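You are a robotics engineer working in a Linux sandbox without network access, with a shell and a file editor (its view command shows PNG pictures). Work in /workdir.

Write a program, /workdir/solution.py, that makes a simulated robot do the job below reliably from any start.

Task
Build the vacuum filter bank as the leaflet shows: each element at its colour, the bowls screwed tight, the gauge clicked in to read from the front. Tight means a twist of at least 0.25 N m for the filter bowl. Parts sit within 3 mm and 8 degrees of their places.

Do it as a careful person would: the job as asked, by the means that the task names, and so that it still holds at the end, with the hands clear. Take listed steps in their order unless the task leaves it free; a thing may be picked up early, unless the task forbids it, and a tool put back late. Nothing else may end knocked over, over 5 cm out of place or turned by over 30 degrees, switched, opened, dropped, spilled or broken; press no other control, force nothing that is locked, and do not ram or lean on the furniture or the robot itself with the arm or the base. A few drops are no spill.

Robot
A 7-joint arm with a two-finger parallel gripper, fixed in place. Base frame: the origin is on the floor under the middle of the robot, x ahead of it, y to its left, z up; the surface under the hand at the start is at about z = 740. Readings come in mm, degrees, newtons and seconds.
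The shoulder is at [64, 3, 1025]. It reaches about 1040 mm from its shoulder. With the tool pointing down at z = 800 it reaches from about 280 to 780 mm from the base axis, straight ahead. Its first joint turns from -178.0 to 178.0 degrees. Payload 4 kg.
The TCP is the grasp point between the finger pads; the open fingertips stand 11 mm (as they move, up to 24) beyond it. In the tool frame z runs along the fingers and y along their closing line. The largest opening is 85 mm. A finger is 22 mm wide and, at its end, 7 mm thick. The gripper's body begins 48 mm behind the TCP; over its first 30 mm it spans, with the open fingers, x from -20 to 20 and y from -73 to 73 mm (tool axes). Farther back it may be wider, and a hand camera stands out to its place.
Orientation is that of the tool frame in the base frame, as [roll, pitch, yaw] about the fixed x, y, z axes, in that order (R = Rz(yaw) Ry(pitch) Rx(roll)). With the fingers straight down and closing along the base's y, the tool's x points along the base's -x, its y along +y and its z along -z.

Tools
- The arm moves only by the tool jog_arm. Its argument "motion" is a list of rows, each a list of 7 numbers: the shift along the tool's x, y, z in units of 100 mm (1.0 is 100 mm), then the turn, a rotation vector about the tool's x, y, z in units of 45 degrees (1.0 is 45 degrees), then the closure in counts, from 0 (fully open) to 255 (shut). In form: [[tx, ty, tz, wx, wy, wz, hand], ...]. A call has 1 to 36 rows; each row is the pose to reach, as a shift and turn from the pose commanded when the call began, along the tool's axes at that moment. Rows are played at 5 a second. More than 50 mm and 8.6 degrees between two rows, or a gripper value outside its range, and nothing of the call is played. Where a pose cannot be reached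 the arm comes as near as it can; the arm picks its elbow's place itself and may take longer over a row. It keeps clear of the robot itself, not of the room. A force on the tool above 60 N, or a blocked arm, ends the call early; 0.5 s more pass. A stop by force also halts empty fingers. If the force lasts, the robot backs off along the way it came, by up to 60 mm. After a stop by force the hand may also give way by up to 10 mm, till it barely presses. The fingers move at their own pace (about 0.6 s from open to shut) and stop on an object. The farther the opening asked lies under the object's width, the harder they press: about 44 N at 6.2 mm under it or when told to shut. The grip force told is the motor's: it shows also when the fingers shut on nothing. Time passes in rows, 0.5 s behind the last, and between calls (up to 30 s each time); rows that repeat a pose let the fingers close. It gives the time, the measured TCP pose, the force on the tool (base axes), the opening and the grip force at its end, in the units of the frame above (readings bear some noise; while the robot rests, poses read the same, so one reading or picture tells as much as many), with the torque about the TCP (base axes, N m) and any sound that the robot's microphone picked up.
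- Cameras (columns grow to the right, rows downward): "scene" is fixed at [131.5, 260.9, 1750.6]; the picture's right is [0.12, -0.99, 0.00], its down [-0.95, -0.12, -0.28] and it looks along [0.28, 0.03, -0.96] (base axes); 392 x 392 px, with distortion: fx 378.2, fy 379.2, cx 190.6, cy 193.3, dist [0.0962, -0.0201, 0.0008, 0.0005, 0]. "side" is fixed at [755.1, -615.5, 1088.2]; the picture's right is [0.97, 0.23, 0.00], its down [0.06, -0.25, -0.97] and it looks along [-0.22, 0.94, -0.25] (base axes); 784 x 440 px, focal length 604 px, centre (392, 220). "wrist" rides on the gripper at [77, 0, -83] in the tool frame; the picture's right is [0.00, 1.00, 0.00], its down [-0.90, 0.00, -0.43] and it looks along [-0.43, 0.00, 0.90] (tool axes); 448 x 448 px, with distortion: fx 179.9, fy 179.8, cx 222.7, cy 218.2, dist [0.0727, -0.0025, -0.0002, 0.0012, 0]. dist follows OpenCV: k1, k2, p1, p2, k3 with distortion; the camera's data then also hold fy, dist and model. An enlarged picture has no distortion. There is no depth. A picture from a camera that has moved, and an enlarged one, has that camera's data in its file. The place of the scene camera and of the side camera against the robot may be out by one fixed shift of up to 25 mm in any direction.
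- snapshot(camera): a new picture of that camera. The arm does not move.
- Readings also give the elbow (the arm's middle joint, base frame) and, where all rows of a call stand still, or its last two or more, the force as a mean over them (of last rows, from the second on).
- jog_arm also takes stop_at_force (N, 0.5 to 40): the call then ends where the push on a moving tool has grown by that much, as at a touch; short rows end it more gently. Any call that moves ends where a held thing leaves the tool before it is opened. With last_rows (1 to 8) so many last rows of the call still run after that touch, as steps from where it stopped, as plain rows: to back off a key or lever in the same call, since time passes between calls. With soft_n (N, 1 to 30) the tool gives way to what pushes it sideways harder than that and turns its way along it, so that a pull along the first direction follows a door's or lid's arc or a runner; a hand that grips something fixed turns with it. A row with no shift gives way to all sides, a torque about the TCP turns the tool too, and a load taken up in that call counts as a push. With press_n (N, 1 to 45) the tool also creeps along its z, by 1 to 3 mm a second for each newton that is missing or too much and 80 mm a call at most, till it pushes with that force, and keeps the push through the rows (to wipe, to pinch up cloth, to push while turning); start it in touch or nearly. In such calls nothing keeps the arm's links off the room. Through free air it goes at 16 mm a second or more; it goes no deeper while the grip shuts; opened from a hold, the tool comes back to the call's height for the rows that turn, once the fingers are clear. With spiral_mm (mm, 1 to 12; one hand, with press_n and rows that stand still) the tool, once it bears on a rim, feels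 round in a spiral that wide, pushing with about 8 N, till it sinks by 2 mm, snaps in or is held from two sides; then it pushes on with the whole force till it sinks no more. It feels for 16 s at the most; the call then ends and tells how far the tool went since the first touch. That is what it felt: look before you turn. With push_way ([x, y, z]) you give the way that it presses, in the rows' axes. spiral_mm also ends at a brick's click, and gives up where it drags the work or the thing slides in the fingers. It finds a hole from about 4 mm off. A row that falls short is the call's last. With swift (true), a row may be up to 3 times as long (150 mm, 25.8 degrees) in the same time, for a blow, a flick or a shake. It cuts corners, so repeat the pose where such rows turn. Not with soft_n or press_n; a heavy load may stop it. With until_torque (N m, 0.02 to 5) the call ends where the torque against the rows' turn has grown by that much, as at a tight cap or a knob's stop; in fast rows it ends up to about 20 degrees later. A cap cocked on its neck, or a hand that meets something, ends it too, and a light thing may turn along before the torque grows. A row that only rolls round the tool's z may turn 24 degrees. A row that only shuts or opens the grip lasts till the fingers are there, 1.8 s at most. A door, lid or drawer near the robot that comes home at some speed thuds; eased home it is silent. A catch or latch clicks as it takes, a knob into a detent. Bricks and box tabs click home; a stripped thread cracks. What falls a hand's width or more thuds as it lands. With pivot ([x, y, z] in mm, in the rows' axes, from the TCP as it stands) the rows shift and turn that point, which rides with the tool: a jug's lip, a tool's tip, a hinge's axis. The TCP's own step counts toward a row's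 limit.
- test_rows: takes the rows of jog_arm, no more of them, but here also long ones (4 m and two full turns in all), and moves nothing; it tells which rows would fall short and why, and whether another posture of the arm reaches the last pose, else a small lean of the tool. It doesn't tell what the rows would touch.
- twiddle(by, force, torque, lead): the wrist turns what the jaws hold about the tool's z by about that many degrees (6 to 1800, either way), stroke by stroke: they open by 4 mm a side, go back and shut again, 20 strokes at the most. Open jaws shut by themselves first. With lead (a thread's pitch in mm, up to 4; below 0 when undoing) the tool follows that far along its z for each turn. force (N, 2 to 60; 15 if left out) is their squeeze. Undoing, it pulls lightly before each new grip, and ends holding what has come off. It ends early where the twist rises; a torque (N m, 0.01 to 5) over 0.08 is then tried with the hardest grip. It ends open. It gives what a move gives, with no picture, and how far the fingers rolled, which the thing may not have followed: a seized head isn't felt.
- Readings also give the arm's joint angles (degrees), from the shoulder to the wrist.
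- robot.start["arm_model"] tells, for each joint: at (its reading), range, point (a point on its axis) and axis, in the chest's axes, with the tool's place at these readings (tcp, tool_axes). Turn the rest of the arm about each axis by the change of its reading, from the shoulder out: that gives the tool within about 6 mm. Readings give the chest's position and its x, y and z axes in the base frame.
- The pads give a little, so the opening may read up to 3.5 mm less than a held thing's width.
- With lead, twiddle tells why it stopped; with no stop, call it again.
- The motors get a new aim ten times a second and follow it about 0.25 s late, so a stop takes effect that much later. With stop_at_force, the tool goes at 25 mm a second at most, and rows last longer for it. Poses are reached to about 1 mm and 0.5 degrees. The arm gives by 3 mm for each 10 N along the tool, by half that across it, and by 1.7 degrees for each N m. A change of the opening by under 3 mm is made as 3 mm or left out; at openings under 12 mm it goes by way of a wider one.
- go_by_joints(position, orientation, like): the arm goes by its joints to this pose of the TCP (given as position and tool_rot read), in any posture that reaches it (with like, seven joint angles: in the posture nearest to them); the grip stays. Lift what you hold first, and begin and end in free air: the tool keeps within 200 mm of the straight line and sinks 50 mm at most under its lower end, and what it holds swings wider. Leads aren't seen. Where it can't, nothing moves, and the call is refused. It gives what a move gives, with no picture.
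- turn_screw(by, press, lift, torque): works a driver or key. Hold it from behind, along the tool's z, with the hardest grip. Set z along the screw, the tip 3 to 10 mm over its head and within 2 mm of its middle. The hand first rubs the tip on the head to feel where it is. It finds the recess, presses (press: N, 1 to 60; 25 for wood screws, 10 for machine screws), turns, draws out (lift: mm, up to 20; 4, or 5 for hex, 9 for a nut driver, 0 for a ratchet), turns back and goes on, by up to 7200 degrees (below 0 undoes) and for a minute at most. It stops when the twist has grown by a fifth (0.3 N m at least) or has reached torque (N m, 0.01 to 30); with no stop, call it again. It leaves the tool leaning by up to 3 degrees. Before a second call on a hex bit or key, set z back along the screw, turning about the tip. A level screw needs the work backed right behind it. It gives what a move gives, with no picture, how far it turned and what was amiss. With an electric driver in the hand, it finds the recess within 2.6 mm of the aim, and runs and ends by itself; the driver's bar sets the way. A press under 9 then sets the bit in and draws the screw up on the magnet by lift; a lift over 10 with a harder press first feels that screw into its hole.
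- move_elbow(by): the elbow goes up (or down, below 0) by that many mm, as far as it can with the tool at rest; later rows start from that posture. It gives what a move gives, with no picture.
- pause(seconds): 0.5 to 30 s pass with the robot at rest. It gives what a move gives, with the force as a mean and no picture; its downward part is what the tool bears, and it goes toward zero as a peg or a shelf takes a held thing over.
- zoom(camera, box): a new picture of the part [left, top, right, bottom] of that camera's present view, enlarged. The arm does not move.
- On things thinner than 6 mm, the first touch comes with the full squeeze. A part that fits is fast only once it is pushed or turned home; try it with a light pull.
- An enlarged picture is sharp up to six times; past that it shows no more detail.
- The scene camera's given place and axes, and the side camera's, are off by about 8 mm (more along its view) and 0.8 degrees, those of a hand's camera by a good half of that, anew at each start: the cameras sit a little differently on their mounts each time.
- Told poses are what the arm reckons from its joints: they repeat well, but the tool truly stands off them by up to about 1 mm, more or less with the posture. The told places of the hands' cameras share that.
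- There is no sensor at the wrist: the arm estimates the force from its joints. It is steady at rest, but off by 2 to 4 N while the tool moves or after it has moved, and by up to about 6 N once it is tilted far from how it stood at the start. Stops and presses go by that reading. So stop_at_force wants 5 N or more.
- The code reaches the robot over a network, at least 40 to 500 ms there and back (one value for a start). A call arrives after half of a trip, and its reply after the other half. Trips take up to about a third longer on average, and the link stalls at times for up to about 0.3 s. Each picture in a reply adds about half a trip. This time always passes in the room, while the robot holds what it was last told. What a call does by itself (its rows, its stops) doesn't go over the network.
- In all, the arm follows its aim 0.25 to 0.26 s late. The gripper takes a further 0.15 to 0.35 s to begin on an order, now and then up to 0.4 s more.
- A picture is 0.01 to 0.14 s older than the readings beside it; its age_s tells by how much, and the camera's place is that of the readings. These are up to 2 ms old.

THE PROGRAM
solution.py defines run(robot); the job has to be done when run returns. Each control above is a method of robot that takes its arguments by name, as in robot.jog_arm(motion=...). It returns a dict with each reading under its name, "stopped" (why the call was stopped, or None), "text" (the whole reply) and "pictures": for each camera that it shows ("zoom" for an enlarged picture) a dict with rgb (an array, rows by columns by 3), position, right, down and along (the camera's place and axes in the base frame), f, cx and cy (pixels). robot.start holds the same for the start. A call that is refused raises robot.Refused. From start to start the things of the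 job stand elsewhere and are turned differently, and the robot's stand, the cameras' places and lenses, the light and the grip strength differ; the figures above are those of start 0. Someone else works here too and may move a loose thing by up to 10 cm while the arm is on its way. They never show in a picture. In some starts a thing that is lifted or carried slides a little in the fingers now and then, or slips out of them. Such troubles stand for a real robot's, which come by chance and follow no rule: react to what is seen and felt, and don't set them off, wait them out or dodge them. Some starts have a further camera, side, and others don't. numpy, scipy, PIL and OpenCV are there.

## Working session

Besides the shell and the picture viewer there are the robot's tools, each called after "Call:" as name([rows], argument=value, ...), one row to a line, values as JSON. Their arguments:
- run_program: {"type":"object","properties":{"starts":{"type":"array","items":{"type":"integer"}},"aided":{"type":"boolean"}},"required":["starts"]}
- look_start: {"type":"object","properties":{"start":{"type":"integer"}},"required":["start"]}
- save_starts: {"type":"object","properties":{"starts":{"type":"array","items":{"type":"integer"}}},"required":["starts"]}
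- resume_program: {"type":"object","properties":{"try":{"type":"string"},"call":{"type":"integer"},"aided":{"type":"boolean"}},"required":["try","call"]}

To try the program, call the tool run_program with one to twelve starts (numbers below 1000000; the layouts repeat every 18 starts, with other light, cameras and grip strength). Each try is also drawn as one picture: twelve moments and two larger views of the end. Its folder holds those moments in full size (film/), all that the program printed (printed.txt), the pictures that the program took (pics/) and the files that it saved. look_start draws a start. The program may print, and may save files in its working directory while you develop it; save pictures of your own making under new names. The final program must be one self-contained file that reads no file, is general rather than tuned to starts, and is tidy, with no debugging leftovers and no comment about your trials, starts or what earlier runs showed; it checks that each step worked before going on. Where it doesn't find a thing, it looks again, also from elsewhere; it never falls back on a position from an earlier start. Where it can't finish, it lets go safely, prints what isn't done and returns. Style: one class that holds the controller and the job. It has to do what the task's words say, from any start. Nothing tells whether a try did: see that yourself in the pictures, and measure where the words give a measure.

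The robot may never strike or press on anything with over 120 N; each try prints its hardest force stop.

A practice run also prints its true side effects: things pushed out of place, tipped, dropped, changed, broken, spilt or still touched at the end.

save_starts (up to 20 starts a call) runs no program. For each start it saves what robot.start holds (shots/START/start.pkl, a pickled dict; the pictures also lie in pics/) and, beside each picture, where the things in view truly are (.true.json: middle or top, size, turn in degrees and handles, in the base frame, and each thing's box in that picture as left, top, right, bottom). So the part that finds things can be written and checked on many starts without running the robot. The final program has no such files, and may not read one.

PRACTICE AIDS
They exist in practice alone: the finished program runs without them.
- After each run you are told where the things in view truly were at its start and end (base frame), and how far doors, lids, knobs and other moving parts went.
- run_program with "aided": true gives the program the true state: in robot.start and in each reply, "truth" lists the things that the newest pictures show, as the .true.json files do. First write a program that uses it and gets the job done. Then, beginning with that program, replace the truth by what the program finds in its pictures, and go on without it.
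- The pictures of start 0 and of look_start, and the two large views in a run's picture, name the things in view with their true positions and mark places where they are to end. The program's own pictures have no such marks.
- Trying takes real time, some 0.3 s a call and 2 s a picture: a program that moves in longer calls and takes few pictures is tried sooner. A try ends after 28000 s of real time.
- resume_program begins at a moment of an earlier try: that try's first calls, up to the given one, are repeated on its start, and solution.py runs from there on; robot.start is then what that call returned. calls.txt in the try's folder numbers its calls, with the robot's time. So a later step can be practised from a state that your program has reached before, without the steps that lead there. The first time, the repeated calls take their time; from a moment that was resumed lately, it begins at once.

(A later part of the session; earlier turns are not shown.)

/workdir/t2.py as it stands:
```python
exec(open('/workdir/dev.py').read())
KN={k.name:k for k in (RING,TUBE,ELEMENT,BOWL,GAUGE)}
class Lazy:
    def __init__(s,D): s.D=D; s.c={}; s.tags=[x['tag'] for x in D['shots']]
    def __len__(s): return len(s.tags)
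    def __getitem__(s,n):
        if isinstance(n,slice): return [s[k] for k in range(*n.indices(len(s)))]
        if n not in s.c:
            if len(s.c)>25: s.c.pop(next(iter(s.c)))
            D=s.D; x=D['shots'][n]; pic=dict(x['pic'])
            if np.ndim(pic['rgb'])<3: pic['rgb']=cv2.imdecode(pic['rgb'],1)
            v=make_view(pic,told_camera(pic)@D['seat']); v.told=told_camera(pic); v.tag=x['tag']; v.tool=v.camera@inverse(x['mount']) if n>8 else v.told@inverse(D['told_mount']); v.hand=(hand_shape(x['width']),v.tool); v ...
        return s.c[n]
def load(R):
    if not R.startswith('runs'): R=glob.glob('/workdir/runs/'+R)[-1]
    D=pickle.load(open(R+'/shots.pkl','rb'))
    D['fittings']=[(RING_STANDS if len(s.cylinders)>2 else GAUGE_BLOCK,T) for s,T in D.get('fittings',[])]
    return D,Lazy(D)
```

Call:
run_program(starts=[49,52,64,65,66,67,68,69,70,71,72,73])

```text
start 49: the program ran to its end; ended at 645 s after 260 calls; force stops 0; side effects: none; picture: runs/045_start49/film.png
truly, at the start (base frame, mm): filter manifold middle [485.0, 427.0, 770.0], turned -47.0 degrees; seal ring middle [125.0, 627.0, 760.0], turned 135.0 degrees; core tube middle [146.0, 537.0, 773.0], turned -110.0 degrees; white filter element middle [342.0, 622.0, 769.0], turned -122.0 degrees; seal ring middle [185.0, 567.0, 760.0], turned 135.0 degrees; core tube middle [219.0, 609.0, 773.0], turned -111.0 degrees; yellow filter element middle [206.0, 749.0, 769.0], turned 52.0 degrees; seal ring middle [245.0, 507.0, 760.0], turned 135.0 degrees; core tube middle [303.0, 356.0, 765.0], turned -17.0 degrees; green filter element middle [289.0, 670.0, 769.0], turned 135.0 degrees; filter bowl middle [637.0, 261.0, 782.0], turned 137.0 degrees; filter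 bowl middle [698.0, 203.0, 782.0], turned 137.0 degrees; filter bowl middle [760.0, 144.0, 782.0], turned 137.0 degrees; vacuum gauge middle [649.0, 153.0, 765.0], turned -146.0 degrees
truly, at the end (base frame, mm): filter manifold middle [485.0, 427.0, 770.0], turned -47.0 degrees; seal ring middle [417.0, 501.0, 772.0], turned -89.0 degrees; core tube middle [146.0, 537.0, 773.0], turned -110.0 degrees; white filter element middle [342.0, 622.0, 769.0], turned -122.0 degrees; seal ring middle [469.0, 444.0, 772.0], turned 151.0 degrees; core tube middle [218.0, 609.0, 773.0], turned -111.0 degrees; yellow filter element middle [206.0, 749.0, 769.0], turned 52.0 degrees; seal ring middle [520.0, 388.0, 781.0], turned 153.0 degrees; core tube middle [303.0, 356.0, 765.0], turned -17.0 degrees; green filter element middle [288.0, 670.0, 769.0], turned 135.0 degrees; filter bowl middle [637.0, 261.0, 782.0], turned 137.0 degrees; filter bowl middle [698.0, 203.0, 782.0], turned 137.0 degrees; filter bowl middle [760.0, 144.0, 782.0], turned 137.0 degrees; vacuum gauge middle [649.0, 153.0, 765.0], turned -146.0 degrees; leaflet middle [684.0, 596.0, 873.0], turned -49.0 degrees; parts board middle [232.0, 614.0, 750.0], turned -45.0 degrees
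UNDONE [('seal ring', 2), ('core tube', 0), ('core tube', 1), ('core tube', 2), ('filter element', 0), ('filter element', 1), ('filter element', 2), ('filter bowl', 0), ('filter bowl', 1), ('filter bowl', 2), ('vacuum gauge', 3)] 11 troubles 8 cpu 145 MB 156

start 52: the program ran to its end; ended at 1155 s after 434 calls; force stops 0; side effects: none; picture: runs/045_start52/film.png
truly, at the start (base frame, mm): filter manifold middle [473.0, -126.0, 770.0], turned -91.0 degrees; seal ring middle [382.0, 255.0, 760.0], turned 90.0 degrees; core tube middle [609.0, 325.0, 765.0], turned -179.0 degrees; white filter element middle [541.0, 96.0, 769.0], turned 99.0 degrees; seal ring middle [382.0, 170.0, 760.0], turned 90.0 degrees; core tube middle [496.0, 125.0, 773.0], turned 159.0 degrees; yellow filter element middle [528.0, 255.0, 769.0], turned 90.0 degrees; seal ring middle [382.0, 85.0, 760.0], turned 90.0 degrees; core tube middle [609.0, 31.0, 765.0], turned -72.0 degrees; green filter element middle [542.0, 151.0, 769.0], turned 157.0 degrees; filter bowl middle [504.0, -363.0, 782.0], turned 89.0 degrees; filter bowl middle [503.0, -448.0, 782.0], turned 89.0 degrees; filter bowl middle [501.0, -533.0, 782.0], turned 89.0 degrees; vacuum gauge middle [398.0, -446.0, 768.0], turned -91.0 degrees; parts board middle [448.0, 170.0, 750.0], turned -90.0 degrees
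truly, at the end (base frame, mm): filter manifold middle [473.0, -125.0, 770.0], turned -91.0 degrees; seal ring middle [471.0, -179.0, 772.0], turned -168.0 degrees; core tube middle [471.0, -178.0, 810.0], turned -104.0 degrees; white filter element middle [476.0, -24.0, 806.0], turned -46.0 degrees; seal ring middle [474.0, -24.0, 772.0], turned 34.0 degrees; core tube middle [476.0, -25.0, 810.0], turned 36.0 degrees; yellow filter element middle [474.0, -102.0, 806.0], turned -67.0 degrees; seal ring middle [473.0, -101.0, 772.0], turned 2.0 degrees; core tube middle [474.0, -102.0, 810.0], turned 137.0 degrees; green filter element middle [472.0, -178.0, 806.0], turned -115.0 degrees; filter bowl middle [472.0, -178.0, 809.0], turned -134.0 degrees; filter bowl middle [475.0, -24.0, 809.0], turned 20.0 degrees; filter bowl middle [473.0, -101.0, 809.0], turned -13.0 degrees; vacuum gauge middle [470.0, -241.0, 791.0], turned -90.0 degrees; parts board middle [448.0, -447.0, 751.0], turned -91.0 degrees; leaflet middle [784.0, -170.0, 873.0], turned -101.0 degrees
UNDONE [] 0 troubles 0 cpu 127 MB 151

start 64: the program ran to its end; ended at 1022 s after 424 calls; force stops 0; side effects: none; picture: runs/045_start64/film.png
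truly, at the start (base frame, mm): filter manifold middle [447.0, -92.0, 770.0], turned -95.0 degrees; seal ring middle [382.0, 305.0, 760.0], turned 90.0 degrees; core tube middle [330.0, 304.0, 773.0], turned 171.0 degrees; white filter element middle [512.0, 167.0, 769.0], turned 44.0 degrees; seal ring middle [382.0, 220.0, 760.0], turned 90.0 degrees; core tube middle [456.0, 220.0, 773.0], turned 90.0 degrees; yellow filter element middle [531.0, 340.0, 769.0], turned 50.0 degrees; seal ring middle [382.0, 135.0, 760.0], turned 90.0 degrees; core tube middle [630.0, 66.0, 765.0], turned 76.0 degrees; green filter element middle [528.0, 220.0, 769.0], turned 90.0 degrees; filter bowl middle [503.0, -315.0, 782.0], turned 90.0 degrees; filter bowl middle [503.0, -400.0, 782.0], turned 90.0 degrees; filter bowl middle [503.0, -485.0, 782.0], turned 90.0 degrees; vacuum gauge middle [398.0, -400.0, 768.0], turned -90.0 degrees; parts board middle [448.0, -400.0, 751.0], turned -90.0 degrees
truly, at the end (base frame, mm): filter manifold middle [447.0, -91.0, 770.0], turned -95.0 degrees; seal ring middle [443.0, -144.0, 772.0], turned 168.0 degrees; core tube middle [456.0, 10.0, 810.0], turned -4.0 degrees; white filter element middle [455.0, 9.0, 806.0], turned -95.0 degrees; seal ring middle [455.0, 10.0, 772.0], turned 2.0 degrees; core tube middle [449.0, -67.0, 810.0], turned -79.0 degrees; yellow filter element middle [449.0, -67.0, 806.0], turned -120.0 degrees; seal ring middle [449.0, -67.0, 772.0], turned -133.0 degrees; core tube middle [443.0, -144.0, 810.0], turned -167.0 degrees; green filter element middle [443.0, -144.0, 806.0], turned -170.0 degrees; filter bowl middle [449.0, -67.0, 809.0], turned -24.0 degrees; filter bowl middle [456.0, 9.0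, 809.0], turned 19.0 degrees; filter bowl middle [443.0, -144.0, 809.0], turned -102.0 degrees; vacuum gauge middle [437.0, -207.0, 791.0], turned -95.0 degrees; parts board middle [448.0, -400.0, 751.0], turned -90.0 degrees
UNDONE [] 0 troubles 0 cpu 123 MB 154

start 65: the program ran to its end; ended at 2306 s after 633 calls; force stops 0; side effects: none; picture: runs/045_start65/film.png
truly, at the start (base frame, mm): filter manifold middle [479.0, -3.0, 770.0], turned -89.0 degrees; seal ring middle [382.0, 405.0, 760.0], turned 90.0 degrees; core tube middle [290.0, 297.0, 765.0], turned -68.0 degrees; white filter element middle [533.0, 265.0, 769.0], turned -103.0 degrees; seal ring middle [382.0, 320.0, 760.0], turned 90.0 degrees; core tube middle [483.0, 351.0, 773.0], turned -33.0 degrees; yellow filter element middle [536.0, 374.0, 769.0], turned -161.0 degrees; seal ring middle [382.0, 235.0, 760.0], turned 90.0 degrees; core tube middle [483.0, 259.0, 773.0], turned -172.0 degrees; green filter element middle [528.0, 320.0, 769.0], turned 90.0 degrees; filter bowl middle [494.0, -214.0, 782.0], turned 91.0 degrees; filter bowl middle [495.0, -299.0, 782.0], turned 91.0 degrees; filter bowl middle [496.0, -384.0, 782.0], turned 91.0 degrees; vacuum gauge middle [390.0, -301.0, 768.0], turned -89.0 degrees; parts board middle [448.0, 320.0, 750.0], turned -90.0 degrees; leaflet middle [770.0, 37.0, 873.0], turned -93.0 degrees
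truly, at the end (base frame, mm): filter manifold middle [479.0, -3.0, 770.0], turned -89.0 degrees; seal ring middle [478.0, 98.0, 772.0], turned -130.0 degrees; core tube middle [290.0, 297.0, 765.0], turned -68.0 degrees; white filter element middle [533.0, 265.0, 769.0], turned -103.0 degrees; seal ring middle [394.0, 259.0, 774.0], turned -24.0 degrees; core tube middle [483.0, 351.0, 773.0], turned -33.0 degrees; yellow filter element middle [536.0, 374.0, 769.0], turned -161.0 degrees; seal ring middle [479.0, 22.0, 772.0], turned -124.0 degrees; core tube middle [483.0, 259.0, 773.0], turned -172.0 degrees; green filter element middle [528.0, 320.0, 769.0], turned 90.0 degrees; filter bowl middle [494.0, -214.0, 782.0], turned 91.0 degrees; filter bowl middle [495.0, -299.0, 782.0], turned 91.0 degrees; filter bowl middle [496.0, -384.0, 782.0], turned 91.0 degrees; vacuum gauge middle [390.0, -301.0, 768.0], turned -89.0 degrees; parts board middle [448.0, 320.0, 750.0], turned -90.0 degrees
UNDONE cut 11 troubles 7 cpu 929 MB 207

start 66: the program ran to its end; ended at 2302 s after 860 calls; force stops 0; side effects: none; picture: runs/045_start66/film.png
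truly, at the start (base frame, mm): filter manifold middle [421.0, 290.0, 770.0], turned -38.0 degrees; seal ring middle [90.0, 521.0, 760.0], turned 135.0 degrees; core tube middle [413.0, 706.0, 765.0], turned 149.0 degrees; white filter element middle [281.0, 516.0, 769.0], turned 69.0 degrees; seal ring middle [150.0, 461.0, 760.0], turned 135.0 degrees; core tube middle [224.0, 486.0, 773.0], turned 131.0 degrees; yellow filter element middle [158.0, 640.0, 769.0], turned 160.0 degrees; seal ring middle [210.0, 401.0, 760.0], turned 135.0 degrees; core tube middle [425.0, 496.0, 765.0], turned -120.0 degrees; green filter element middle [253.0, 564.0, 769.0], turned 135.0 degrees; filter bowl middle [614.0, 168.0, 782.0], turned 135.0 degrees; filter bowl middle [674.0, 108.0, 782.0], turned 135.0 degrees; filter bowl middle [734.0, 48.0, 782.0], turned 135.0 degrees; vacuum gauge middle [600.0, 34.0, 768.0], turned -45.0 degrees; parts board middle [197.0, 508.0, 750.0], turned -45.0 degrees
truly, at the end (base frame, mm): filter manifold middle [421.0, 290.0, 770.0], turned -38.0 degrees; seal ring middle [402.0, 304.0, 772.0], turned 47.0 degrees; core tube middle [413.0, 706.0, 765.0], turned 149.0 degrees; white filter element middle [281.0, 516.0, 769.0], turned 69.0 degrees; seal ring middle [342.0, 352.0, 772.0], turned -35.0 degrees; core tube middle [342.0, 352.0, 810.0], turned 9.0 degrees; yellow filter element middle [157.0, 640.0, 769.0], turned 160.0 degrees; seal ring middle [463.0, 257.0, 772.0], turned -107.0 degrees; core tube middle [403.0, 305.0, 810.0], turned 113.0 degrees; green filter element middle [253.0, 564.0, 769.0], turned 135.0 degrees; filter bowl middle [614.0, 168.0, 782.0], turned 135.0 degrees; filter bowl middle [674.0, 108.0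, 782.0], turned 135.0 degrees; filter bowl middle [734.0, 48.0, 782.0], turned 135.0 degrees; vacuum gauge middle [600.0, 34.0, 768.0], turned -45.0 degrees; parts board middle [196.0, 508.0, 750.0], turned -45.0 degrees; leaflet middle [632.0, 562.0, 873.0], turned -43.0 degrees
UNDONE cut 8 troubles 6 cpu 723 MB 245

start 67: the program ran to its end; ended at 1122 s after 476 calls; force stops 0; side effects: none; picture: runs/045_start67/film.png
truly, at the start (base frame, mm): filter manifold middle [485.0, 427.0, 770.0], turned -47.0 degrees; seal ring middle [125.0, 627.0, 760.0], turned 135.0 degrees; core tube middle [146.0, 537.0, 773.0], turned -110.0 degrees; white filter element middle [342.0, 622.0, 769.0], turned -122.0 degrees; seal ring middle [185.0, 567.0, 760.0], turned 135.0 degrees; core tube middle [219.0, 609.0, 773.0], turned -111.0 degrees; yellow filter element middle [206.0, 749.0, 769.0], turned 52.0 degrees; seal ring middle [245.0, 507.0, 760.0], turned 135.0 degrees; core tube middle [303.0, 356.0, 765.0], turned -17.0 degrees; green filter element middle [289.0, 670.0, 769.0], turned 135.0 degrees; filter bowl middle [637.0, 261.0, 782.0], turned 137.0 degrees; filter bowl middle [698.0, 203.0, 782.0], turned 137.0 degrees; filter bowl middle [760.0, 144.0, 782.0], turned 137.0 degrees; vacuum gauge middle [649.0, 153.0, 765.0], turned -146.0 degrees; parts board middle [232.0, 614.0, 750.0], turned -45.0 degrees
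truly, at the end (base frame, mm): filter manifold middle [486.0, 427.0, 770.0], turned -47.0 degrees; seal ring middle [417.0, 501.0, 772.0], turned -91.0 degrees; core tube middle [469.0, 445.0, 810.0], turned 76.0 degrees; white filter element middle [417.0, 501.0, 806.0], turned 112.0 degrees; seal ring middle [469.0, 445.0, 772.0], turned 150.0 degrees; core tube middle [417.0, 501.0, 810.0], turned 112.0 degrees; yellow filter element middle [469.0, 445.0, 806.0], turned -92.0 degrees; seal ring middle [521.0, 389.0, 772.0], turned 112.0 degrees; core tube middle [522.0, 389.0, 810.0], turned 108.0 degrees; green filter element middle [522.0, 390.0, 806.0], turned -125.0 degrees; filter bowl middle [522.0, 389.0, 809.0], turned -85.0 degrees; filter bowl middle [416.0, 501.0, 809.0], turned 48.0 degrees; filter bowl middle [469.0, 445.0, 809.0], turned 88.0 degrees; vacuum gauge middle [565.0, 343.0, 791.0], turned -46.0 degrees; parts board middle [233.0, 614.0, 750.0], turned -45.0 degrees; leaflet middle [684.0, 596.0, 873.0], turned -49.0 degrees
UNDONE [] 0 troubles 0 cpu 140 MB 152

start 68: the program ran to its end; ended at 1402 s after 551 calls; force stops 0; side effects: none; picture: runs/045_start68/film.png
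truly, at the start (base frame, mm): filter manifold middle [472.0, 267.0, 770.0], turned -39.0 degrees; seal ring middle [125.0, 486.0, 760.0], turned 135.0 degrees; core tube middle [268.0, 648.0, 747.0], turned -43.0 degrees; white filter element middle [375.0, 442.0, 769.0], turned 82.0 degrees; seal ring middle [185.0, 426.0, 760.0], turned 135.0 degrees; core tube middle [185.0, 501.0, 773.0], turned 4.0 degrees; yellow filter element middle [259.0, 542.0, 769.0], turned 169.0 degrees; seal ring middle [245.0, 366.0, 760.0], turned 135.0 degrees; core tube middle [351.0, 212.0, 765.0], turned -37.0 degrees; green filter element middle [305.0, 499.0, 769.0], turned -135.0 degrees; filter bowl middle [649.0, 133.0, 782.0], turned 135.0 degrees; filter bowl middle [693.0, 69.0, 773.0], turned 14.0 degrees; filter bowl middle [769.0, 13.0, 782.0], turned 135.0 degrees; vacuum gauge middle [635.0, -1.0, 768.0], turned -45.0 degrees; parts board middle [232.0, 472.0, 750.0], turned -45.0 degrees
truly, at the end (base frame, mm): filter manifold middle [472.0, 267.0, 770.0], turned -39.0 degrees; seal ring middle [452.0, 281.0, 772.0], turned 62.0 degrees; core tube middle [513.0, 233.0, 810.0], turned 37.0 degrees; white filter element middle [393.0, 329.0, 806.0], turned -45.0 degrees; seal ring middle [393.0, 330.0, 772.0], turned -28.0 degrees; core tube middle [453.0, 282.0, 810.0], turned -169.0 degrees; yellow filter element middle [453.0, 282.0, 806.0], turned 14.0 degrees; seal ring middle [512.0, 233.0, 772.0], turned -97.0 degrees; core tube middle [393.0, 330.0, 810.0], turned -134.0 degrees; green filter element middle [513.0, 233.0, 806.0], turned -39.0 degrees; filter bowl middle [453.0, 282.0, 809.0], turned 40.0 degrees; filter bowl middle [513.0, 233.0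, 809.0], turned 127.0 degrees; filter bowl middle [393.0, 330.0, 809.0], turned 111.0 degrees; vacuum gauge middle [562.0, 194.0, 791.0], turned -38.0 degrees; parts board middle [670.0, 34.0, 751.0], turned -45.0 degrees; parts board middle [232.0, 472.0, 750.0], turned -45.0 degrees
UNDONE [] 0 troubles 2 cpu 231 MB 161

start 69: the program ran to its end; ended at 2301 s after 896 calls; force stops 0; side effects: none; picture: runs/045_start69/film.png
truly, at the start (base frame, mm): filter manifold middle [390.0, 341.0, 770.0], turned -39.0 degrees; seal ring middle [54.0, 556.0, 760.0], turned 135.0 degrees; core tube middle [175.0, 680.0, 773.0], turned -55.0 degrees; white filter element middle [278.0, 540.0, 769.0], turned 135.0 degrees; seal ring middle [115.0, 496.0, 760.0], turned 135.0 degrees; core tube middle [201.0, 523.0, 773.0], turned -64.0 degrees; yellow filter element middle [29.0, 661.0, 761.0], turned -150.0 degrees; seal ring middle [175.0, 436.0, 760.0], turned 135.0 degrees; core tube middle [319.0, 274.0, 765.0], turned -174.0 degrees; green filter element middle [218.0, 600.0, 769.0], turned 135.0 degrees; filter bowl middle [578.0, 204.0, 782.0], turned 135.0 degrees; filter bowl middle [639.0, 144.0, 782.0], turned 135.0 degrees; filter bowl middle [715.0, 84.0, 773.0], turned 71.0 degrees; vacuum gauge middle [564.0, 69.0, 768.0], turned -45.0 degrees; parts board middle [161.0, 543.0, 750.0], turned -45.0 degrees
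truly, at the end (base frame, mm): filter manifold middle [390.0, 341.0, 770.0], turned -39.0 degrees; seal ring middle [312.0, 404.0, 772.0], turned 52.0 degrees; core tube middle [256.0, 559.0, 773.0], turned -158.0 degrees; white filter element middle [279.0, 540.0, 769.0], turned 135.0 degrees; seal ring middle [372.0, 357.0, 772.0], turned -76.0 degrees; core tube middle [311.0, 405.0, 810.0], turned 167.0 degrees; yellow filter element middle [29.0, 661.0, 761.0], turned -150.0 degrees; seal ring middle [431.0, 308.0, 772.0], turned 143.0 degrees; core tube middle [371.0, 357.0, 810.0], turned 57.0 degrees; green filter element middle [218.0, 600.0, 769.0], turned 135.0 degrees; filter bowl middle [578.0, 204.0, 782.0], turned 135.0 degrees; filter bowl middle [639.0, 144.0, 782.0], turned 135.0 degrees; filter bowl middle [715.0, 84.0, 773.0], turned 71.0 degrees; vacuum gauge middle [564.0, 69.0, 768.0], turned -45.0 degrees; parts board middle [162.0, 543.0, 750.0], turned -45.0 degrees
UNDONE cut 8 troubles 7 cpu 714 MB 245

start 70: the program ran to its end; ended at 1218 s after 468 calls; force stops 0; side effects: none; picture: runs/045_start70/film.png
truly, at the start (base frame, mm): filter manifold middle [473.0, -126.0, 770.0], turned -91.0 degrees; seal ring middle [382.0, 255.0, 760.0], turned 90.0 degrees; core tube middle [609.0, 325.0, 765.0], turned -179.0 degrees; white filter element middle [541.0, 96.0, 769.0], turned 99.0 degrees; seal ring middle [382.0, 170.0, 760.0], turned 90.0 degrees; core tube middle [496.0, 125.0, 773.0], turned 159.0 degrees; yellow filter element middle [528.0, 255.0, 769.0], turned 90.0 degrees; seal ring middle [382.0, 85.0, 760.0], turned 90.0 degrees; core tube middle [609.0, 31.0, 765.0], turned -72.0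 degrees; green filter element middle [542.0, 151.0, 769.0], turned 157.0 degrees; filter bowl middle [504.0, -363.0, 782.0], turned 89.0 degrees; filter bowl middle [503.0, -448.0, 782.0], turned 89.0 degrees; filter bowl middle [501.0, -533.0, 782.0], turned 89.0 degrees; vacuum gauge middle [398.0, -446.0, 768.0], turned -91.0 degrees; parts board middle [448.0, -447.0, 751.0], turned -91.0 degrees
truly, at the end (base frame, mm): filter manifold middle [473.0, -125.0, 770.0], turned -91.0 degrees; seal ring middle [473.0, -102.0, 772.0], turned -7.0 degrees; core tube middle [472.0, -178.0, 810.0], turned 17.0 degrees; white filter element middle [475.0, -26.0, 806.0], turned -50.0 degrees; seal ring middle [475.0, -25.0, 772.0], turned -77.0 degrees; core tube middle [475.0, -25.0, 810.0], turned 38.0 degrees; yellow filter element middle [474.0, -102.0, 806.0], turned -76.0 degrees; seal ring middle [472.0, -178.0, 772.0], turned -149.0 degrees; core tube middle [473.0, -102.0, 810.0], turned 153.0 degrees; green filter element middle [472.0, -178.0, 806.0], turned -99.0 degrees; filter bowl middle [472.0, -178.0, 809.0], turned -117.0 degrees; filter bowl middle [473.0, -101.0, 809.0], turned -9.0 degrees; filter bowl middle [475.0, -24.0, 809.0], turned 14.0 degrees; vacuum gauge middle [470.0, -241.0, 791.0], turned -90.0 degrees; parts board middle [448.0, -447.0, 751.0], turned -91.0 degrees; leaflet middle [784.0, -170.0, 873.0], turned -101.0 degrees
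UNDONE [] 0 troubles 1 cpu 146 MB 159

start 71: the program ran to its end; ended at 1259 s after 449 calls; force stops 0; side effects: none; picture: runs/045_start71/film.png
truly, at the start (base frame, mm): filter manifold middle [447.0, -51.0, 770.0], turned -86.0 degrees; seal ring middle [382.0, 355.0, 760.0], turned 90.0 degrees; core tube middle [277.0, 265.0, 765.0], turned -79.0 degrees; white filter element middle [546.0, 145.0, 769.0], turned 114.0 degrees; seal ring middle [382.0, 270.0, 760.0], turned 90.0 degrees; core tube middle [435.0, 309.0, 773.0], turned 136.0 degrees; yellow filter element middle [488.0, 452.0, 761.0], turned -152.0 degrees; seal ring middle [382.0, 185.0, 760.0], turned 90.0 degrees; core tube middle [300.0, 25.0, 765.0], turned -39.0 degrees; green filter element middle [528.0, 270.0, 769.0], turned 90.0 degrees; filter bowl middle [503.0, -265.0, 782.0], turned 90.0 degrees; filter bowl middle [504.0, -361.0, 773.0], turned -21.0 degrees; filter bowl middle [503.0, -435.0, 782.0], turned 90.0 degrees; vacuum gauge middle [398.0, -350.0, 768.0], turned -90.0 degrees; leaflet middle [757.0, -28.0, 873.0], turned -102.0 degrees; parts board middle [448.0, -350.0, 751.0], turned -90.0 degrees
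truly, at the end (base frame, mm): filter manifold middle [447.0, -51.0, 770.0], turned -86.0 degrees; seal ring middle [439.0, 50.0, 772.0], turned -5.0 degrees; core tube middle [446.0, -27.0, 810.0], turned 91.0 degrees; white filter element middle [439.0, 49.0, 806.0], turned 0.0 degrees; seal ring middle [445.0, -27.0, 772.0], turned 7.0 degrees; core tube middle [439.0, 50.0, 810.0], turned 13.0 degrees; yellow filter element middle [445.0, -27.0, 806.0], turned 30.0 degrees; seal ring middle [451.0, -104.0, 772.0], turned -174.0 degrees; core tube middle [451.0, -103.0, 810.0], turned 59.0 degrees; green filter element middle [451.0, -103.0, 806.0], turned -157.0 degrees; filter bowl middle [445.0, -27.0, 809.0], turned -17.0 degrees; filter bowl middle [451.0, -103.0, 809.0], turned -150.0 degrees; filter bowl middle [439.0, 50.0, 809.0], turned 25.0 degrees; vacuum gauge middle [456.0, -166.0, 791.0], turned -85.0 degrees; parts board middle [448.0, -350.0, 751.0], turned -90.0 degrees; leaflet middle [757.0, -28.0, 873.0], turned -102.0 degrees
UNDONE [] 0 troubles 0 cpu 139 MB 153

start 72: the program ran to its end; ended at 1231 s after 492 calls; force stops 0; side effects: none; picture: runs/045_start72/film.png
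truly, at the start (base frame, mm): filter manifold middle [506.0, 237.0, 770.0], turned -49.0 degrees; seal ring middle [161.0, 450.0, 760.0], turned 135.0 degrees; core tube middle [108.0, 366.0, 765.0], turned -77.0 degrees; white filter element middle [408.0, 395.0, 769.0], turned -43.0 degrees; seal ring middle [221.0, 390.0, 760.0], turned 135.0 degrees; core tube middle [292.0, 401.0, 773.0], turned -47.0 degrees; yellow filter element middle [251.0, 578.0, 769.0], turned 135.0 degrees; seal ring middle [281.0, 330.0, 760.0], turned 135.0 degrees; core tube middle [419.0, 134.0, 765.0], turned -105.0 degrees; green filter element middle [324.0, 494.0, 769.0], turned 135.0 degrees; filter bowl middle [684.0, 98.0, 782.0], turned 135.0 degrees; filter bowl middle [734.0, 31.0, 773.0], turned 38.0 degrees; filter bowl middle [810.0, -43.0, 773.0], turned -131.0 degrees; vacuum gauge middle [670.0, -37.0, 768.0], turned -45.0 degrees; parts board middle [267.0, 437.0, 750.0], turned -45.0 degrees
truly, at the end (base frame, mm): filter manifold middle [506.0, 236.0, 770.0], turned -49.0 degrees; seal ring middle [540.0, 197.0, 772.0], turned -109.0 degrees; core tube middle [541.0, 197.0, 810.0], turned -5.0 degrees; white filter element middle [440.0, 312.0, 806.0], turned -148.0 degrees; seal ring middle [439.0, 312.0, 772.0], turned 82.0 degrees; core tube middle [490.0, 254.0, 810.0], turned 145.0 degrees; yellow filter element middle [491.0, 255.0, 806.0], turned -31.0 degrees; seal ring middle [490.0, 254.0, 772.0], turned 66.0 degrees; core tube middle [439.0, 312.0, 810.0], turned -170.0 degrees; green filter element middle [542.0, 197.0, 806.0], turned -129.0 degrees; filter bowl middle [439.0, 312.0, 809.0], turned 62.0 degrees; filter bowl middle [541.0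, 197.0, 809.0], turned 19.0 degrees; filter bowl middle [490.0, 254.0, 809.0], turned 167.0 degrees; vacuum gauge middle [583.0, 149.0, 791.0], turned -49.0 degrees; parts board middle [706.0, -1.0, 751.0], turned -45.0 degrees; leaflet middle [705.0, 443.0, 873.0], turned -50.0 degrees
UNDONE [] 0 troubles 1 cpu 162 MB 150

start 73: the program ran to its end; ended at 1099 s after 435 calls; force stops 0; side effects: none; picture: runs/045_start73/film.png
truly, at the start (base frame, mm): filter manifold middle [467.0, -186.0, 770.0], turned -101.0 degrees; seal ring middle [382.0, 205.0, 760.0], turned 90.0 degrees; core tube middle [418.0, 330.0, 765.0], turned 107.0 degrees; white filter element middle [511.0, 16.0, 769.0], turned -10.0 degrees; seal ring middle [382.0, 120.0, 760.0], turned 90.0 degrees; core tube middle [448.0, 141.0, 773.0], turned -97.0 degrees; yellow filter element middle [529.0, 235.0, 769.0], turned -140.0 degrees; seal ring middle [382.0, 35.0, 760.0], turned 90.0 degrees; core tube middle [353.0, -163.0, 765.0], turned 110.0 degrees; green filter element middle [515.0, 96.0, 769.0], turned 97.0 degrees; filter bowl middle [478.0, -411.0, 782.0], turned 99.0 degrees; filter bowl middle [492.0, -495.0, 782.0], turned 99.0 degrees; filter bowl middle [505.0, -579.0, 782.0], turned 99.0 degrees; vacuum gauge middle [413.0, -490.0, 765.0], turned -61.0 degrees; parts board middle [448.0, 120.0, 750.0], turned -90.0 degrees
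truly, at the end (base frame, mm): filter manifold middle [466.0, -185.0, 770.0], turned -100.0 degrees; seal ring middle [457.0, -237.0, 772.0], turned 155.0 degrees; core tube middle [456.0, -237.0, 810.0], turned 170.0 degrees; white filter element middle [484.0, -87.0, 806.0], turned -137.0 degrees; seal ring middle [471.0, -162.0, 772.0], turned -111.0 degrees; core tube middle [484.0, -86.0, 810.0], turned 131.0 degrees; yellow filter element middle [470.0, -162.0, 806.0], turned 48.0 degrees; seal ring middle [484.0, -86.0, 772.0], turned 19.0 degrees; core tube middle [471.0, -162.0, 810.0], turned -3.0 degrees; green filter element middle [456.0, -237.0, 806.0], turned -175.0 degrees; filter bowl middle [485.0, -86.0, 809.0], turned 22.0 degrees; filter bowl middle [457.0, -238.0, 809.0], turned -104.0 degrees; filter bowl middle [471.0, -162.0, 809.0], turned 16.0 degrees; vacuum gauge middle [445.0, -299.0, 791.0], turned -100.0 degrees; parts board middle [448.0, 120.0, 750.0], turned -90.0 degrees; leaflet middle [782.0, -152.0, 873.0], turned -81.0 degrees
UNDONE [] 0 troubles 0 cpu 131 MB 154
```

```bash
cd /workdir; ./lg 045_start49 367 650 190 | cut -c1-190 | head -120
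```

```text
[ 370 c133 #57] ref moved 0.51 [0.65, 1.0, 0.26] w 9.3 27.6
[ 378 c136 #58] hold 0.77 foot moved [0.29, 0.64, -0.35] y 19.15 swing [-2.5, 0.5, -0.0] w 9.3 28.2
[ 378 c136 #58] track 0.87 [0.0, 0.3, -0.3] [0.0, 0.0, 0.1]
[ 380 c138 #59] hold 0.8 foot moved [-0.11, 0.03, 0.24] y 19.17 swing [-0.1, -0.0, 0.2] w 9.3 27.8
[ 380 c138 #59] track 0.83 [-0.3, -0.2, -0.0] [0.0, -0.0, -0.0]
[ 400 c148 #60] track 0.84 [-0.1, -0.1, 0.0] [0.0, -0.0, -0.0]
[ 400 c148 #60] measure seal ring 1 True 0.66 [0.0, -0.2, 0.4] [0.2, 0.5, -0.0]
[ 400 c148 #60] == install seal ring 2
[ 400 c148 #60] grip seal ring at [245. 507. 758.] stance [67, 545, 778, 31, 6, 11] lean 0.0 w 9.0 True 0.1s
[ 403 c150 #61] confirm 0.83 [0.6, 0.4, -0.0]
[ 413 c154 #62] ref moved 0.68 [0.81, -0.11, -0.15] w 8.7 27.7
[ 418 c156 #62]    ! [294.0, 498.9, 892.3] F [0.0, -0.8, -1.8] w 0.0 stopped in row 6: the held thing left the tool; the commanded pose is now the measured one
[ 418 c156 #62] forget seal ring
[ 418 c156 #62] !! TROUBLE in install : the seal ring has left the hand 
[ 418 c156 #62] == install seal ring 2
[ 418 c156 #62] survey begins {} [263.44430498 503.54243711 740.        ]
[ 430 c162 #65] examine seal ring [226. 511. 759.] -> ([225.8, 511.7, 757.9], 'tilt', 19.6, 0.87, None, False, False)
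[ 430 c162 #65] survey: boards [(True, array([232., 615.])), (False, array([661., 163.]))] lacking [0, 0, 0, 0, 0]
[ 430 c162 #65] grip seal ring at [227. 512. 756.] stance [69, 541, 785, 12, 2, 9] lean 0.0 w 9.0 True 0.1s
[ 436 c164 #66] confirm 0.85 [0.0, -0.0, -0.0]
[ 445 c168 #67] ref moved 0.25 [0.03, 1.41, 0.01] w 7.5 27.6
[ 453 c171 #68] hold 0.24 foot moved [-1.52, 0.1, -0.1] y -18.02 swing [-0.1, -5.2, -1.4] w 7.5 27.5
[ 453 c171 #68] track 0.75 [0.2, 0.3, 0.7] [-0.0, 0.0, 0.0]
[ 456 c173 #69] hold 0.23 foot moved [2.06, 0.02, 2.73] y -17.99 swing [0.2, 10.5, -2.1] w 7.5 28.0
[ 456 c173 #69] track 0.71 [-0.2, 0.3, 0.1] [-0.0, 0.0, 0.0]
[ 458 c175 #70] hold 0.26 foot moved [-3.08, -1.11, -1.38] y -18.95 swing [3.8, -8.4, -1.6] w 7.5 27.2
[ 458 c175 #70] track 0.71 [-0.2, -0.5, -0.3] [-0.0, 0.0, -0.0]
[ 460 c177 #71] hold 0.29 foot moved [1.73, 0.32, 3.05] y -18.65 swing [-0.6, 7.0, -0.9] w 7.5 27.9
[ 460 c177 #71] track 0.72 [0.1, 0.0, -0.0] [0.0, 0.0, 0.0]
[ 462 c178 #71] !! TROUBLE in install : the seal ring does not keep its place in the hand 
[ 464 c179 #71] == install seal ring 2
[ 473 c182 #72] hold 0.26 foot moved [-3.31, -0.52, 1.73] y -19.09 swing [1.8, -7.2, -3.3] w 7.5 27.9
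[ 473 c182 #72] track 0.87 [0.6, -0.1, -0.4] [0.0, 0.0, -0.0]
[ 475 c184 #73] hold 0.32 foot moved [0.19, 0.23, 0.35] y -18.87 swing [-0.2, 0.9, -1.4] w 7.5 28.2
[ 475 c184 #73] track 0.81 [0.0, -0.0, 0.1] [-0.0, 0.0, 0.0]
[ 491 c191 #73]    ! [522.6, 387.6, 809.8] F [-0.3, -0.9, 0.0] w 44.4 stopped in row 9: TOUCH
[ 492 c193 #74] track 0.82 [-0.5, 0.1, 0.0] [-0.0, -0.0, -0.1]
[ 492 c193 #74] measure seal ring 2 False 0.16 [0.3, -0.2, -0.7] [0.2, 0.5, -0.0]
[ 505 c199 #75] track 0.84 [0.1, -0.1, 0.1] [0.0, -0.0, 0.0]
[ 505 c199 #75] measure seal ring 2 False 0.17 [-0.0, -0.0, -1.6] [-0.1, -0.4, 0.0]
[ 510 c201 #76] track 0.86 [-0.1, 0.2, 0.0] [-0.0, -0.0, -0.0]
[ 510 c201 #76] measure seal ring 2 False 0.28 [0.2, -0.1, 0.0] [0.7, 0.3, -0.0]
[ 513 c203 #77] track 0.83 [-0.1, -0.1, 0.1] [-0.0, 0.0, 0.0]
[ 513 c203 #77] measure seal ring 2 False 0.2 [-0.1, -0.1, 0.8] [0.6, -0.4, 0.0]
[ 516 c205 #78] track 0.86 [0.5, -0.2, -0.2] [0.0, -0.0, 0.0]
[ 516 c205 #78] measure seal ring 2 False 0.29 [-0.0, -0.0, 0.0] [0.5, -0.8, 0.0]
[ 516 c205 #78] verify seal ring False
[ 516 c205 #78] forget seal ring
[ 516 c205 #78] !! TROUBLE in install : the seal ring is not home 
[ 518 c206 #78] == install seal ring 2
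[ 518 c206 #78] survey begins {} [521.82788964 388.44331587 740.        ]
[ 529 c212 #81] examine seal ring [518. 387. 783.] -> ([518.2, 387.2, 781.9], 'tilt', 24.0, 0.86, None, False, False)
[ 529 c212 #81] survey: boards [(True, array([232., 615.])), (False, array([661., 163.]))] lacking [0, 0, 0, 0, 0]
[ 529 c212 #81] grip seal ring at [519. 388. 780.] stance [43, 610, 801, -34, -2, -41] lean 0.0 w 9.0 True 0.1s
[ 534 c214 #82] confirm 0.88 [0.1, 0.3, -0.0]
[ 542 c216 #82]    ! [504.3, 417.0, 804.2] F [-0.1, -1.5, 0.8] w 16.8 stopped in row 9: TOUCH
[ 542 c216 #82] forget seal ring
[ 542 c216 #82] !! TROUBLE in install : the hand met something on its way to the seal ring 
[ 547 c219 #82] == install seal ring 2
[ 547 c219 #82] survey begins {} [518.3080977 387.472793  740.       ]
[ 558 c225 #85] examine seal ring [518. 387. 783.] -> ([518.2, 387.1, 781.5], 'tilt', 23.7, 0.86, None, False, False)
[ 558 c225 #85] survey: boards [(True, array([232., 615.])), (False, array([661., 163.]))] lacking [0, 0, 0, 0, 0]
[ 558 c225 #85] grip seal ring at [519. 388. 779.] stance [37, 592, 801, 27, -20, 8] lean 0.0 w 9.0 True 0.3s
[ 564 c227 #86] confirm 0.87 [-0.2, 0.3, 0.0]
[ 572 c229 #86]    ! [531.6, 356.8, 804.1] F [0.8, -1.8, 0.1] w 16.8 stopped in row 9: TOUCH
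[ 572 c229 #86] forget seal ring
[ 572 c229 #86] !! TROUBLE in install : the hand met something on its way to the seal ring 
[ 578 c232 #86] == install seal ring 2
[ 578 c232 #86] survey begins {} [517.93401932 387.43862961 740.        ]
[ 588 c238 #89] examine seal ring [518. 387. 783.] -> ([518.3, 387.0, 781.5], 'tilt', 23.8, 0.87, None, False, False)
[ 588 c238 #89] survey: boards [(True, array([232., 615.])), (False, array([661., 163.]))] lacking [0, 0, 0, 0, 0]
[ 588 c238 #89] grip seal ring at [519. 387. 779.] stance [43, 610, 800, -34, -2, 139] lean 0.0 w 9.0 True 0.2s
[ 596 c240 #90] confirm 0.86 [-0.5, 0.1, -0.0]
[ 605 c243 #90] forget seal ring
[ 605 c243 #90] !! TROUBLE in install : the jaws did not shut on the seal ring 
[ 611 c246 #90] == install seal ring 2
[ 611 c246 #90] survey begins {} [517.86485793 387.12301534 740.        ]
[ 625 c252 #93] examine seal ring [520. 388. 774.] -> ([520.3, 388.3, 780.0], 'tilt', 19.7, 0.86, None, False, False)
[ 625 c252 #93] survey: boards [(True, array([232., 615.])), (False, array([661., 163.]))] lacking [0, 0, 0, 0, 0]
[ 625 c252 #93] NO GRIP seal ring 0.2s
[ 625 c252 #93] make_way seal ring
[ 625 c252 #93] forget seal ring
[ 625 c252 #93] !! TROUBLE in install : no way to take the seal ring 
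[ 625 c252 #93] == install seal ring 2
[ 625 c252 #93] survey begins {} [520.32052429 388.2702717  740.        ]
[ 638 c258 #96] examine seal ring [520. 388. 775.] -> ([520.4, 388.5, 780.2], 'tilt', 20.2, 0.87, None, False, False)
[ 638 c258 #96] survey: boards [(True, array([232., 615.])), (False, array([661., 163.]))] lacking [0, 0, 0, 0, 0]
[ 638 c258 #96] NO GRIP seal ring 0.3s
[ 638 c258 #96] make_way seal ring
[ 638 c258 #96] forget seal ring
[ 638 c258 #96] !! TROUBLE in install : no way to take the seal ring 
```

```bash
cd /workdir && python3 show.py 045_start49 4 65 67 68 69r 73 74r 76r 81 93 2>&1 | tail -3; cat show.py; ./lg 045_start65 250 1100 170 | cut -c1-170 | grep -v "track" | head -90
```

```text
# show.py RUN cols n n n...   overlays what was known at the next shot
exec(open('/workdir/t2.py').read())
D,V=load(sys.argv[1]); ims=[]
for a in sys.argv[3:]:
    n=int(a.rstrip('r')); v=V[n]; s=V[min(n+1,len(V)-1)].shot; items=[]
    if not a.endswith('r'):
        items=[(KN[k].shape,T) for k,T,_ in s['parts']]+D.get('leaflet',[])
        if s['manifold'] is not None: items.append((MANIFOLD,s['manifold']))
    im=overlay(v,items,1); cv2.putText(im,'%d %s'%(n,v.tag),(4,16),0,0.55,(255,255,0),2); ims.append(im)
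save('/workdir/v/a.png',ims,int(sys.argv[2]))
[ 267 c85 #38]    q [23, 28, 50, 123, 6, 34, -24] [-35, 369, 879, -24, -9, -7]
[ 267 c86 #39] examine vacuum gauge [ 389. -300.  764.] -> ([389.8, -300.5, 768.6], 'tilt', 0.0, 0.8, None, False, -88.5)
[ 281 c90 #41] examine core tube [289. 298. 764.] -> ([289.6, 296.7, 765.0], 'tilt', 0.0, 0.93, None, False, False)
[ 281 c90 #41] survey: boards [(True, array([448., 320.])), (False, array([ 440., -299.]))] lacking [0, 0, 0, 0, 0]
[ 281 c90 #41] checkpoint 90 seal ring
[ 281 c90 #41] == install seal ring 0
[ 281 c90 #41] grip seal ring at [382. 320. 758.] stance [49, 461, 778, -31, 8, -15] lean 0.0 w 9.0 True 0.2s
[ 289 c92 #42] confirm 0.88 [-0.2, 0.8, -0.0]
[ 298 c96 #43] ref moved 0.77 [-0.5, 1.1, 0.35] w 8.8 37.7
[ 304 c98 #43]    ! [390.7, 317.6, 894.9] F [-1.4, 1.1, 0.2] w 0.0 stopped in row 8: the held thing left the tool; the commanded pose is now the measured one
[ 304 c98 #43] forget seal ring
[ 304 c98 #43] !! TROUBLE in install : the seal ring has left the hand 
[ 304 c98 #43] == install seal ring 0
[ 304 c98 #43] survey begins {} [398.5578137 289.1329745 740.       ]
[ 316 c104 #46] examine seal ring [400. 278. 761.] -> ([401.4, 277.9, 762.1], 'tilt', 27.3, 0.88, None, False, False)
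[ 316 c104 #46] survey: boards [(True, array([448., 320.])), (False, array([ 440., -299.]))] lacking [0, 0, 0, 0, 0]
[ 316 c104 #46] grip seal ring at [382. 405. 758.] stance [55, 511, 778, -32, -5, 10] lean 0.0 w 9.0 True 0.2s
[ 322 c106 #47] confirm 0.89 [-0.3, 0.2, -0.0]
[ 332 c110 #48] ref moved 0.79 [0.35, 1.08, 0.26] w 9.1 38.1
[ 344 c114 #49] hold 0.82 foot moved [-0.09, 0.01, 0.27] y 18.61 swing [0.1, -0.3, -0.1] w 9.1 37.5
[ 347 c116 #50] hold 0.82 foot moved [-0.07, 0.08, 0.2] y 18.69 swing [-0.1, -0.1, 0.1] w 9.1 38.1
[ 364 c123 #50]    ! [478.3, 98.3, 796.5] F [-0.8, -0.6, 2.4] w 43.8 stopped in row 15: TOUCH
[ 366 c125 #51] measure seal ring 0 False 0.52 [0.5, 0.1, -0.7] [0.3, 0.6, -0.0]
[ 379 c131 #52] measure seal ring 0 True 0.46 [0.0, -0.1, -0.7] [0.5, -1.6, 0.0]
[ 379 c131 #52] == install seal ring 1
[ 379 c131 #52] grip seal ring at [382. 235. 758.] stance [32, 409, 778, 30, 12, 22] lean 0.0 w 9.0 True 0.3s
[ 386 c133 #53] confirm 0.89 [-0.2, 0.2, -0.0]
[ 395 c137 #54] ref moved 0.68 [0.43, -1.22, 0.06] w 8.8 37.9
[ 405 c140 #55] hold 0.82 foot moved [0.02, -0.06, 0.29] y -18.24 swing [-0.5, -0.2, 0.1] w 8.8 37.8
[ 408 c142 #56] hold 0.8 foot moved [-0.09, -0.07, 0.18] y -18.31 swing [-0.1, -0.2, -0.0] w 8.8 37.9
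[ 426 c149 #56]    ! [479.1, 21.8, 796.8] F [-1.1, 0.1, 2.1] w 43.8 stopped in row 15: TOUCH
[ 427 c151 #57] measure seal ring 1 True 0.59 [-0.3, -0.0, 0.2] [-2.2, -0.6, -0.0]
[ 427 c151 #57] == install seal ring 2
[ 427 c151 #57] grip seal ring at [400. 278. 760.] stance [41, 426, 792, -9, 0, 51] lean 0.0 w 9.0 True 0.0s
[ 433 c153 #58] forget seal ring
[ 433 c153 #58] confirm 0.13 [0.0, 0.0, 0.0]
[ 433 c153 #58] !! TROUBLE in install : the seal ring is not where it was 
[ 435 c154 #58] == install seal ring 2
[ 435 c154 #58] survey begins {} [401.3550684  277.93524508 740.        ]
[ 547 c182 #72] survey: boards [(True, array([448., 320.])), (False, array([ 440., -299.]))] lacking [1, 0, 0, 0, 0]
[ 547 c182 #72] survey begins {'thorough': True} None
[ 584 c192 #77] examine core tube [483. 351. 771.] -> ([482.5, 351.5, 771.5], 'tilt', 0.3, 0.99, None, False, False)
[ 596 c196 #79] examine core tube [482. 259. 771.] -> ([482.6, 259.0, 773.0], 'tilt', 0.0, 0.99, None, False, False)
[ 608 c200 #81] examine core tube [289. 298. 764.] -> ([289.7, 297.0, 765.0], 'tilt', 0.0, 0.93, None, False, False)
[ 622 c204 #83] examine filter element [528. 320. 768.] -> ([527.5, 320.3, 769.0], 'tilt', 0.0, 0.81, 2, False, False)
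[ 632 c208 #85] examine filter element [539. 378. 771.] -> ([535.6, 374.2, 769.0], 'tilt', 0.0, 0.8, 1, False, False)
[ 641 c212 #87] examine filter element [535. 262. 772.] -> ([532.5, 265.2, 769.0], 'tilt', 0.0, 0.77, 0, False, False)
[ 656 c216 #89] examine filter bowl [ 494. -299.  787.] -> ([494.7, -298.9, 782.2], 'tilt', 0.0, 0.67, None, False, False)
[ 667 c220 #91] examine filter bowl [ 495. -382.  776.] -> ([496.1, -383.8, 782.2], 'tilt', 0.0, 0.7, None, False, False)
[ 678 c223 #92]    q [37, 31, 53, 116, 0, 38, -15] [-20, 406, 893, -23, -10, -7]
[ 678 c224 #93] examine filter bowl [ 494. -218.  780.] -> ([493.4, -213.8, 782.2], 'tilt', 0.0, 0.68, None, False, False)
[ 699 c227 #94]    q [31, 35, 65, 123, -12, 34, -5] [-35, 369, 879, -23, -9, -7]
[ 699 c228 #95] examine vacuum gauge [ 388. -300.  763.] -> ([389.9, -300.5, 768.4], 'tilt', 0.0, 0.83, None, False, -88.1)
[ 699 c228 #95] unfold
[ 796 c250 #105] survey: boards [(True, array([447., 320.])), (False, array([ 440., -299.]))] lacking [1, 0, 0, 0, 0]
[ 796 c250 #105] !! TROUBLE in install : no seal ring is to be seen 
[ 796 c250 #105] == install seal ring 2
[ 796 c250 #105] survey begins {} None
[ 869 c267 #113]    q [-12, -9, -50, 115, -9, 63, 13] [48, 292, 1030, 0, -8, 0]
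[ 869 c268 #114] unfold
[ 906 c278 #118] survey: boards [(True, array([447., 320.])), (False, array([ 440., -299.]))] lacking [1, 0, 0, 0, 0]
[ 906 c278 #118] survey begins {'thorough': True} None
[ 943 c288 #123] examine core tube [483. 351. 771.] -> ([482.5, 351.4, 771.7], 'tilt', 0.1, 1.0, None, False, False)
[ 955 c292 #125] examine core tube [482. 259. 771.] -> ([482.5, 259.3, 771.7], 'tilt', 0.2, 1.0, None, False, False)
[ 968 c296 #127] examine core tube [289. 297. 763.] -> ([289.6, 296.6, 765.0], 'tilt', 0.0, 0.91, None, False, False)
[ 983 c300 #129] examine filter element [528. 320. 768.] -> ([527.5, 320.3, 769.0], 'tilt', 0.0, 0.8, 2, False, False)
[ 994 c304 #131] examine filter element [535. 373. 771.] -> ([535.6, 374.1, 769.0], 'tilt', 0.0, 0.79, 1, False, False)
[1004 c308 #133] examine filter element [535. 261. 772.] -> ([532.5, 265.1, 769.0], 'tilt', 0.0, 0.78, 0, False, False)
[1020 c312 #135] examine filter bowl [ 495. -299.  787.] -> ([494.7, -298.8, 782.2], 'tilt', 0.0, 0.68, None, False, False)
[1030 c316 #137] examine filter bowl [ 495. -381.  781.] -> ([496.0, -383.7, 782.2], 'tilt', 0.0, 0.7, None, False, False)
[1040 c319 #138]    q [40, 34, 60, 116, -7, 38, -8] [-20, 407, 894, -23, -10, -6]
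[1040 c320 #139] examine filter bowl [ 495. -220.  785.] -> ([493.4, -214.1, 782.2], 'tilt', 0.0, 0.68, None, False, False)
[1060 c323 #140]    q [33, 37, 70, 123, -18, 35, 1] [-35, 370, 879, -23, -9, -7]
[1060 c324 #141] examine vacuum gauge [ 388. -300.  764.] -> ([389.8, -300.3, 768.8], 'tilt', 0.0, 0.82, None, False, -88.1)
[1060 c324 #141] unfold
```

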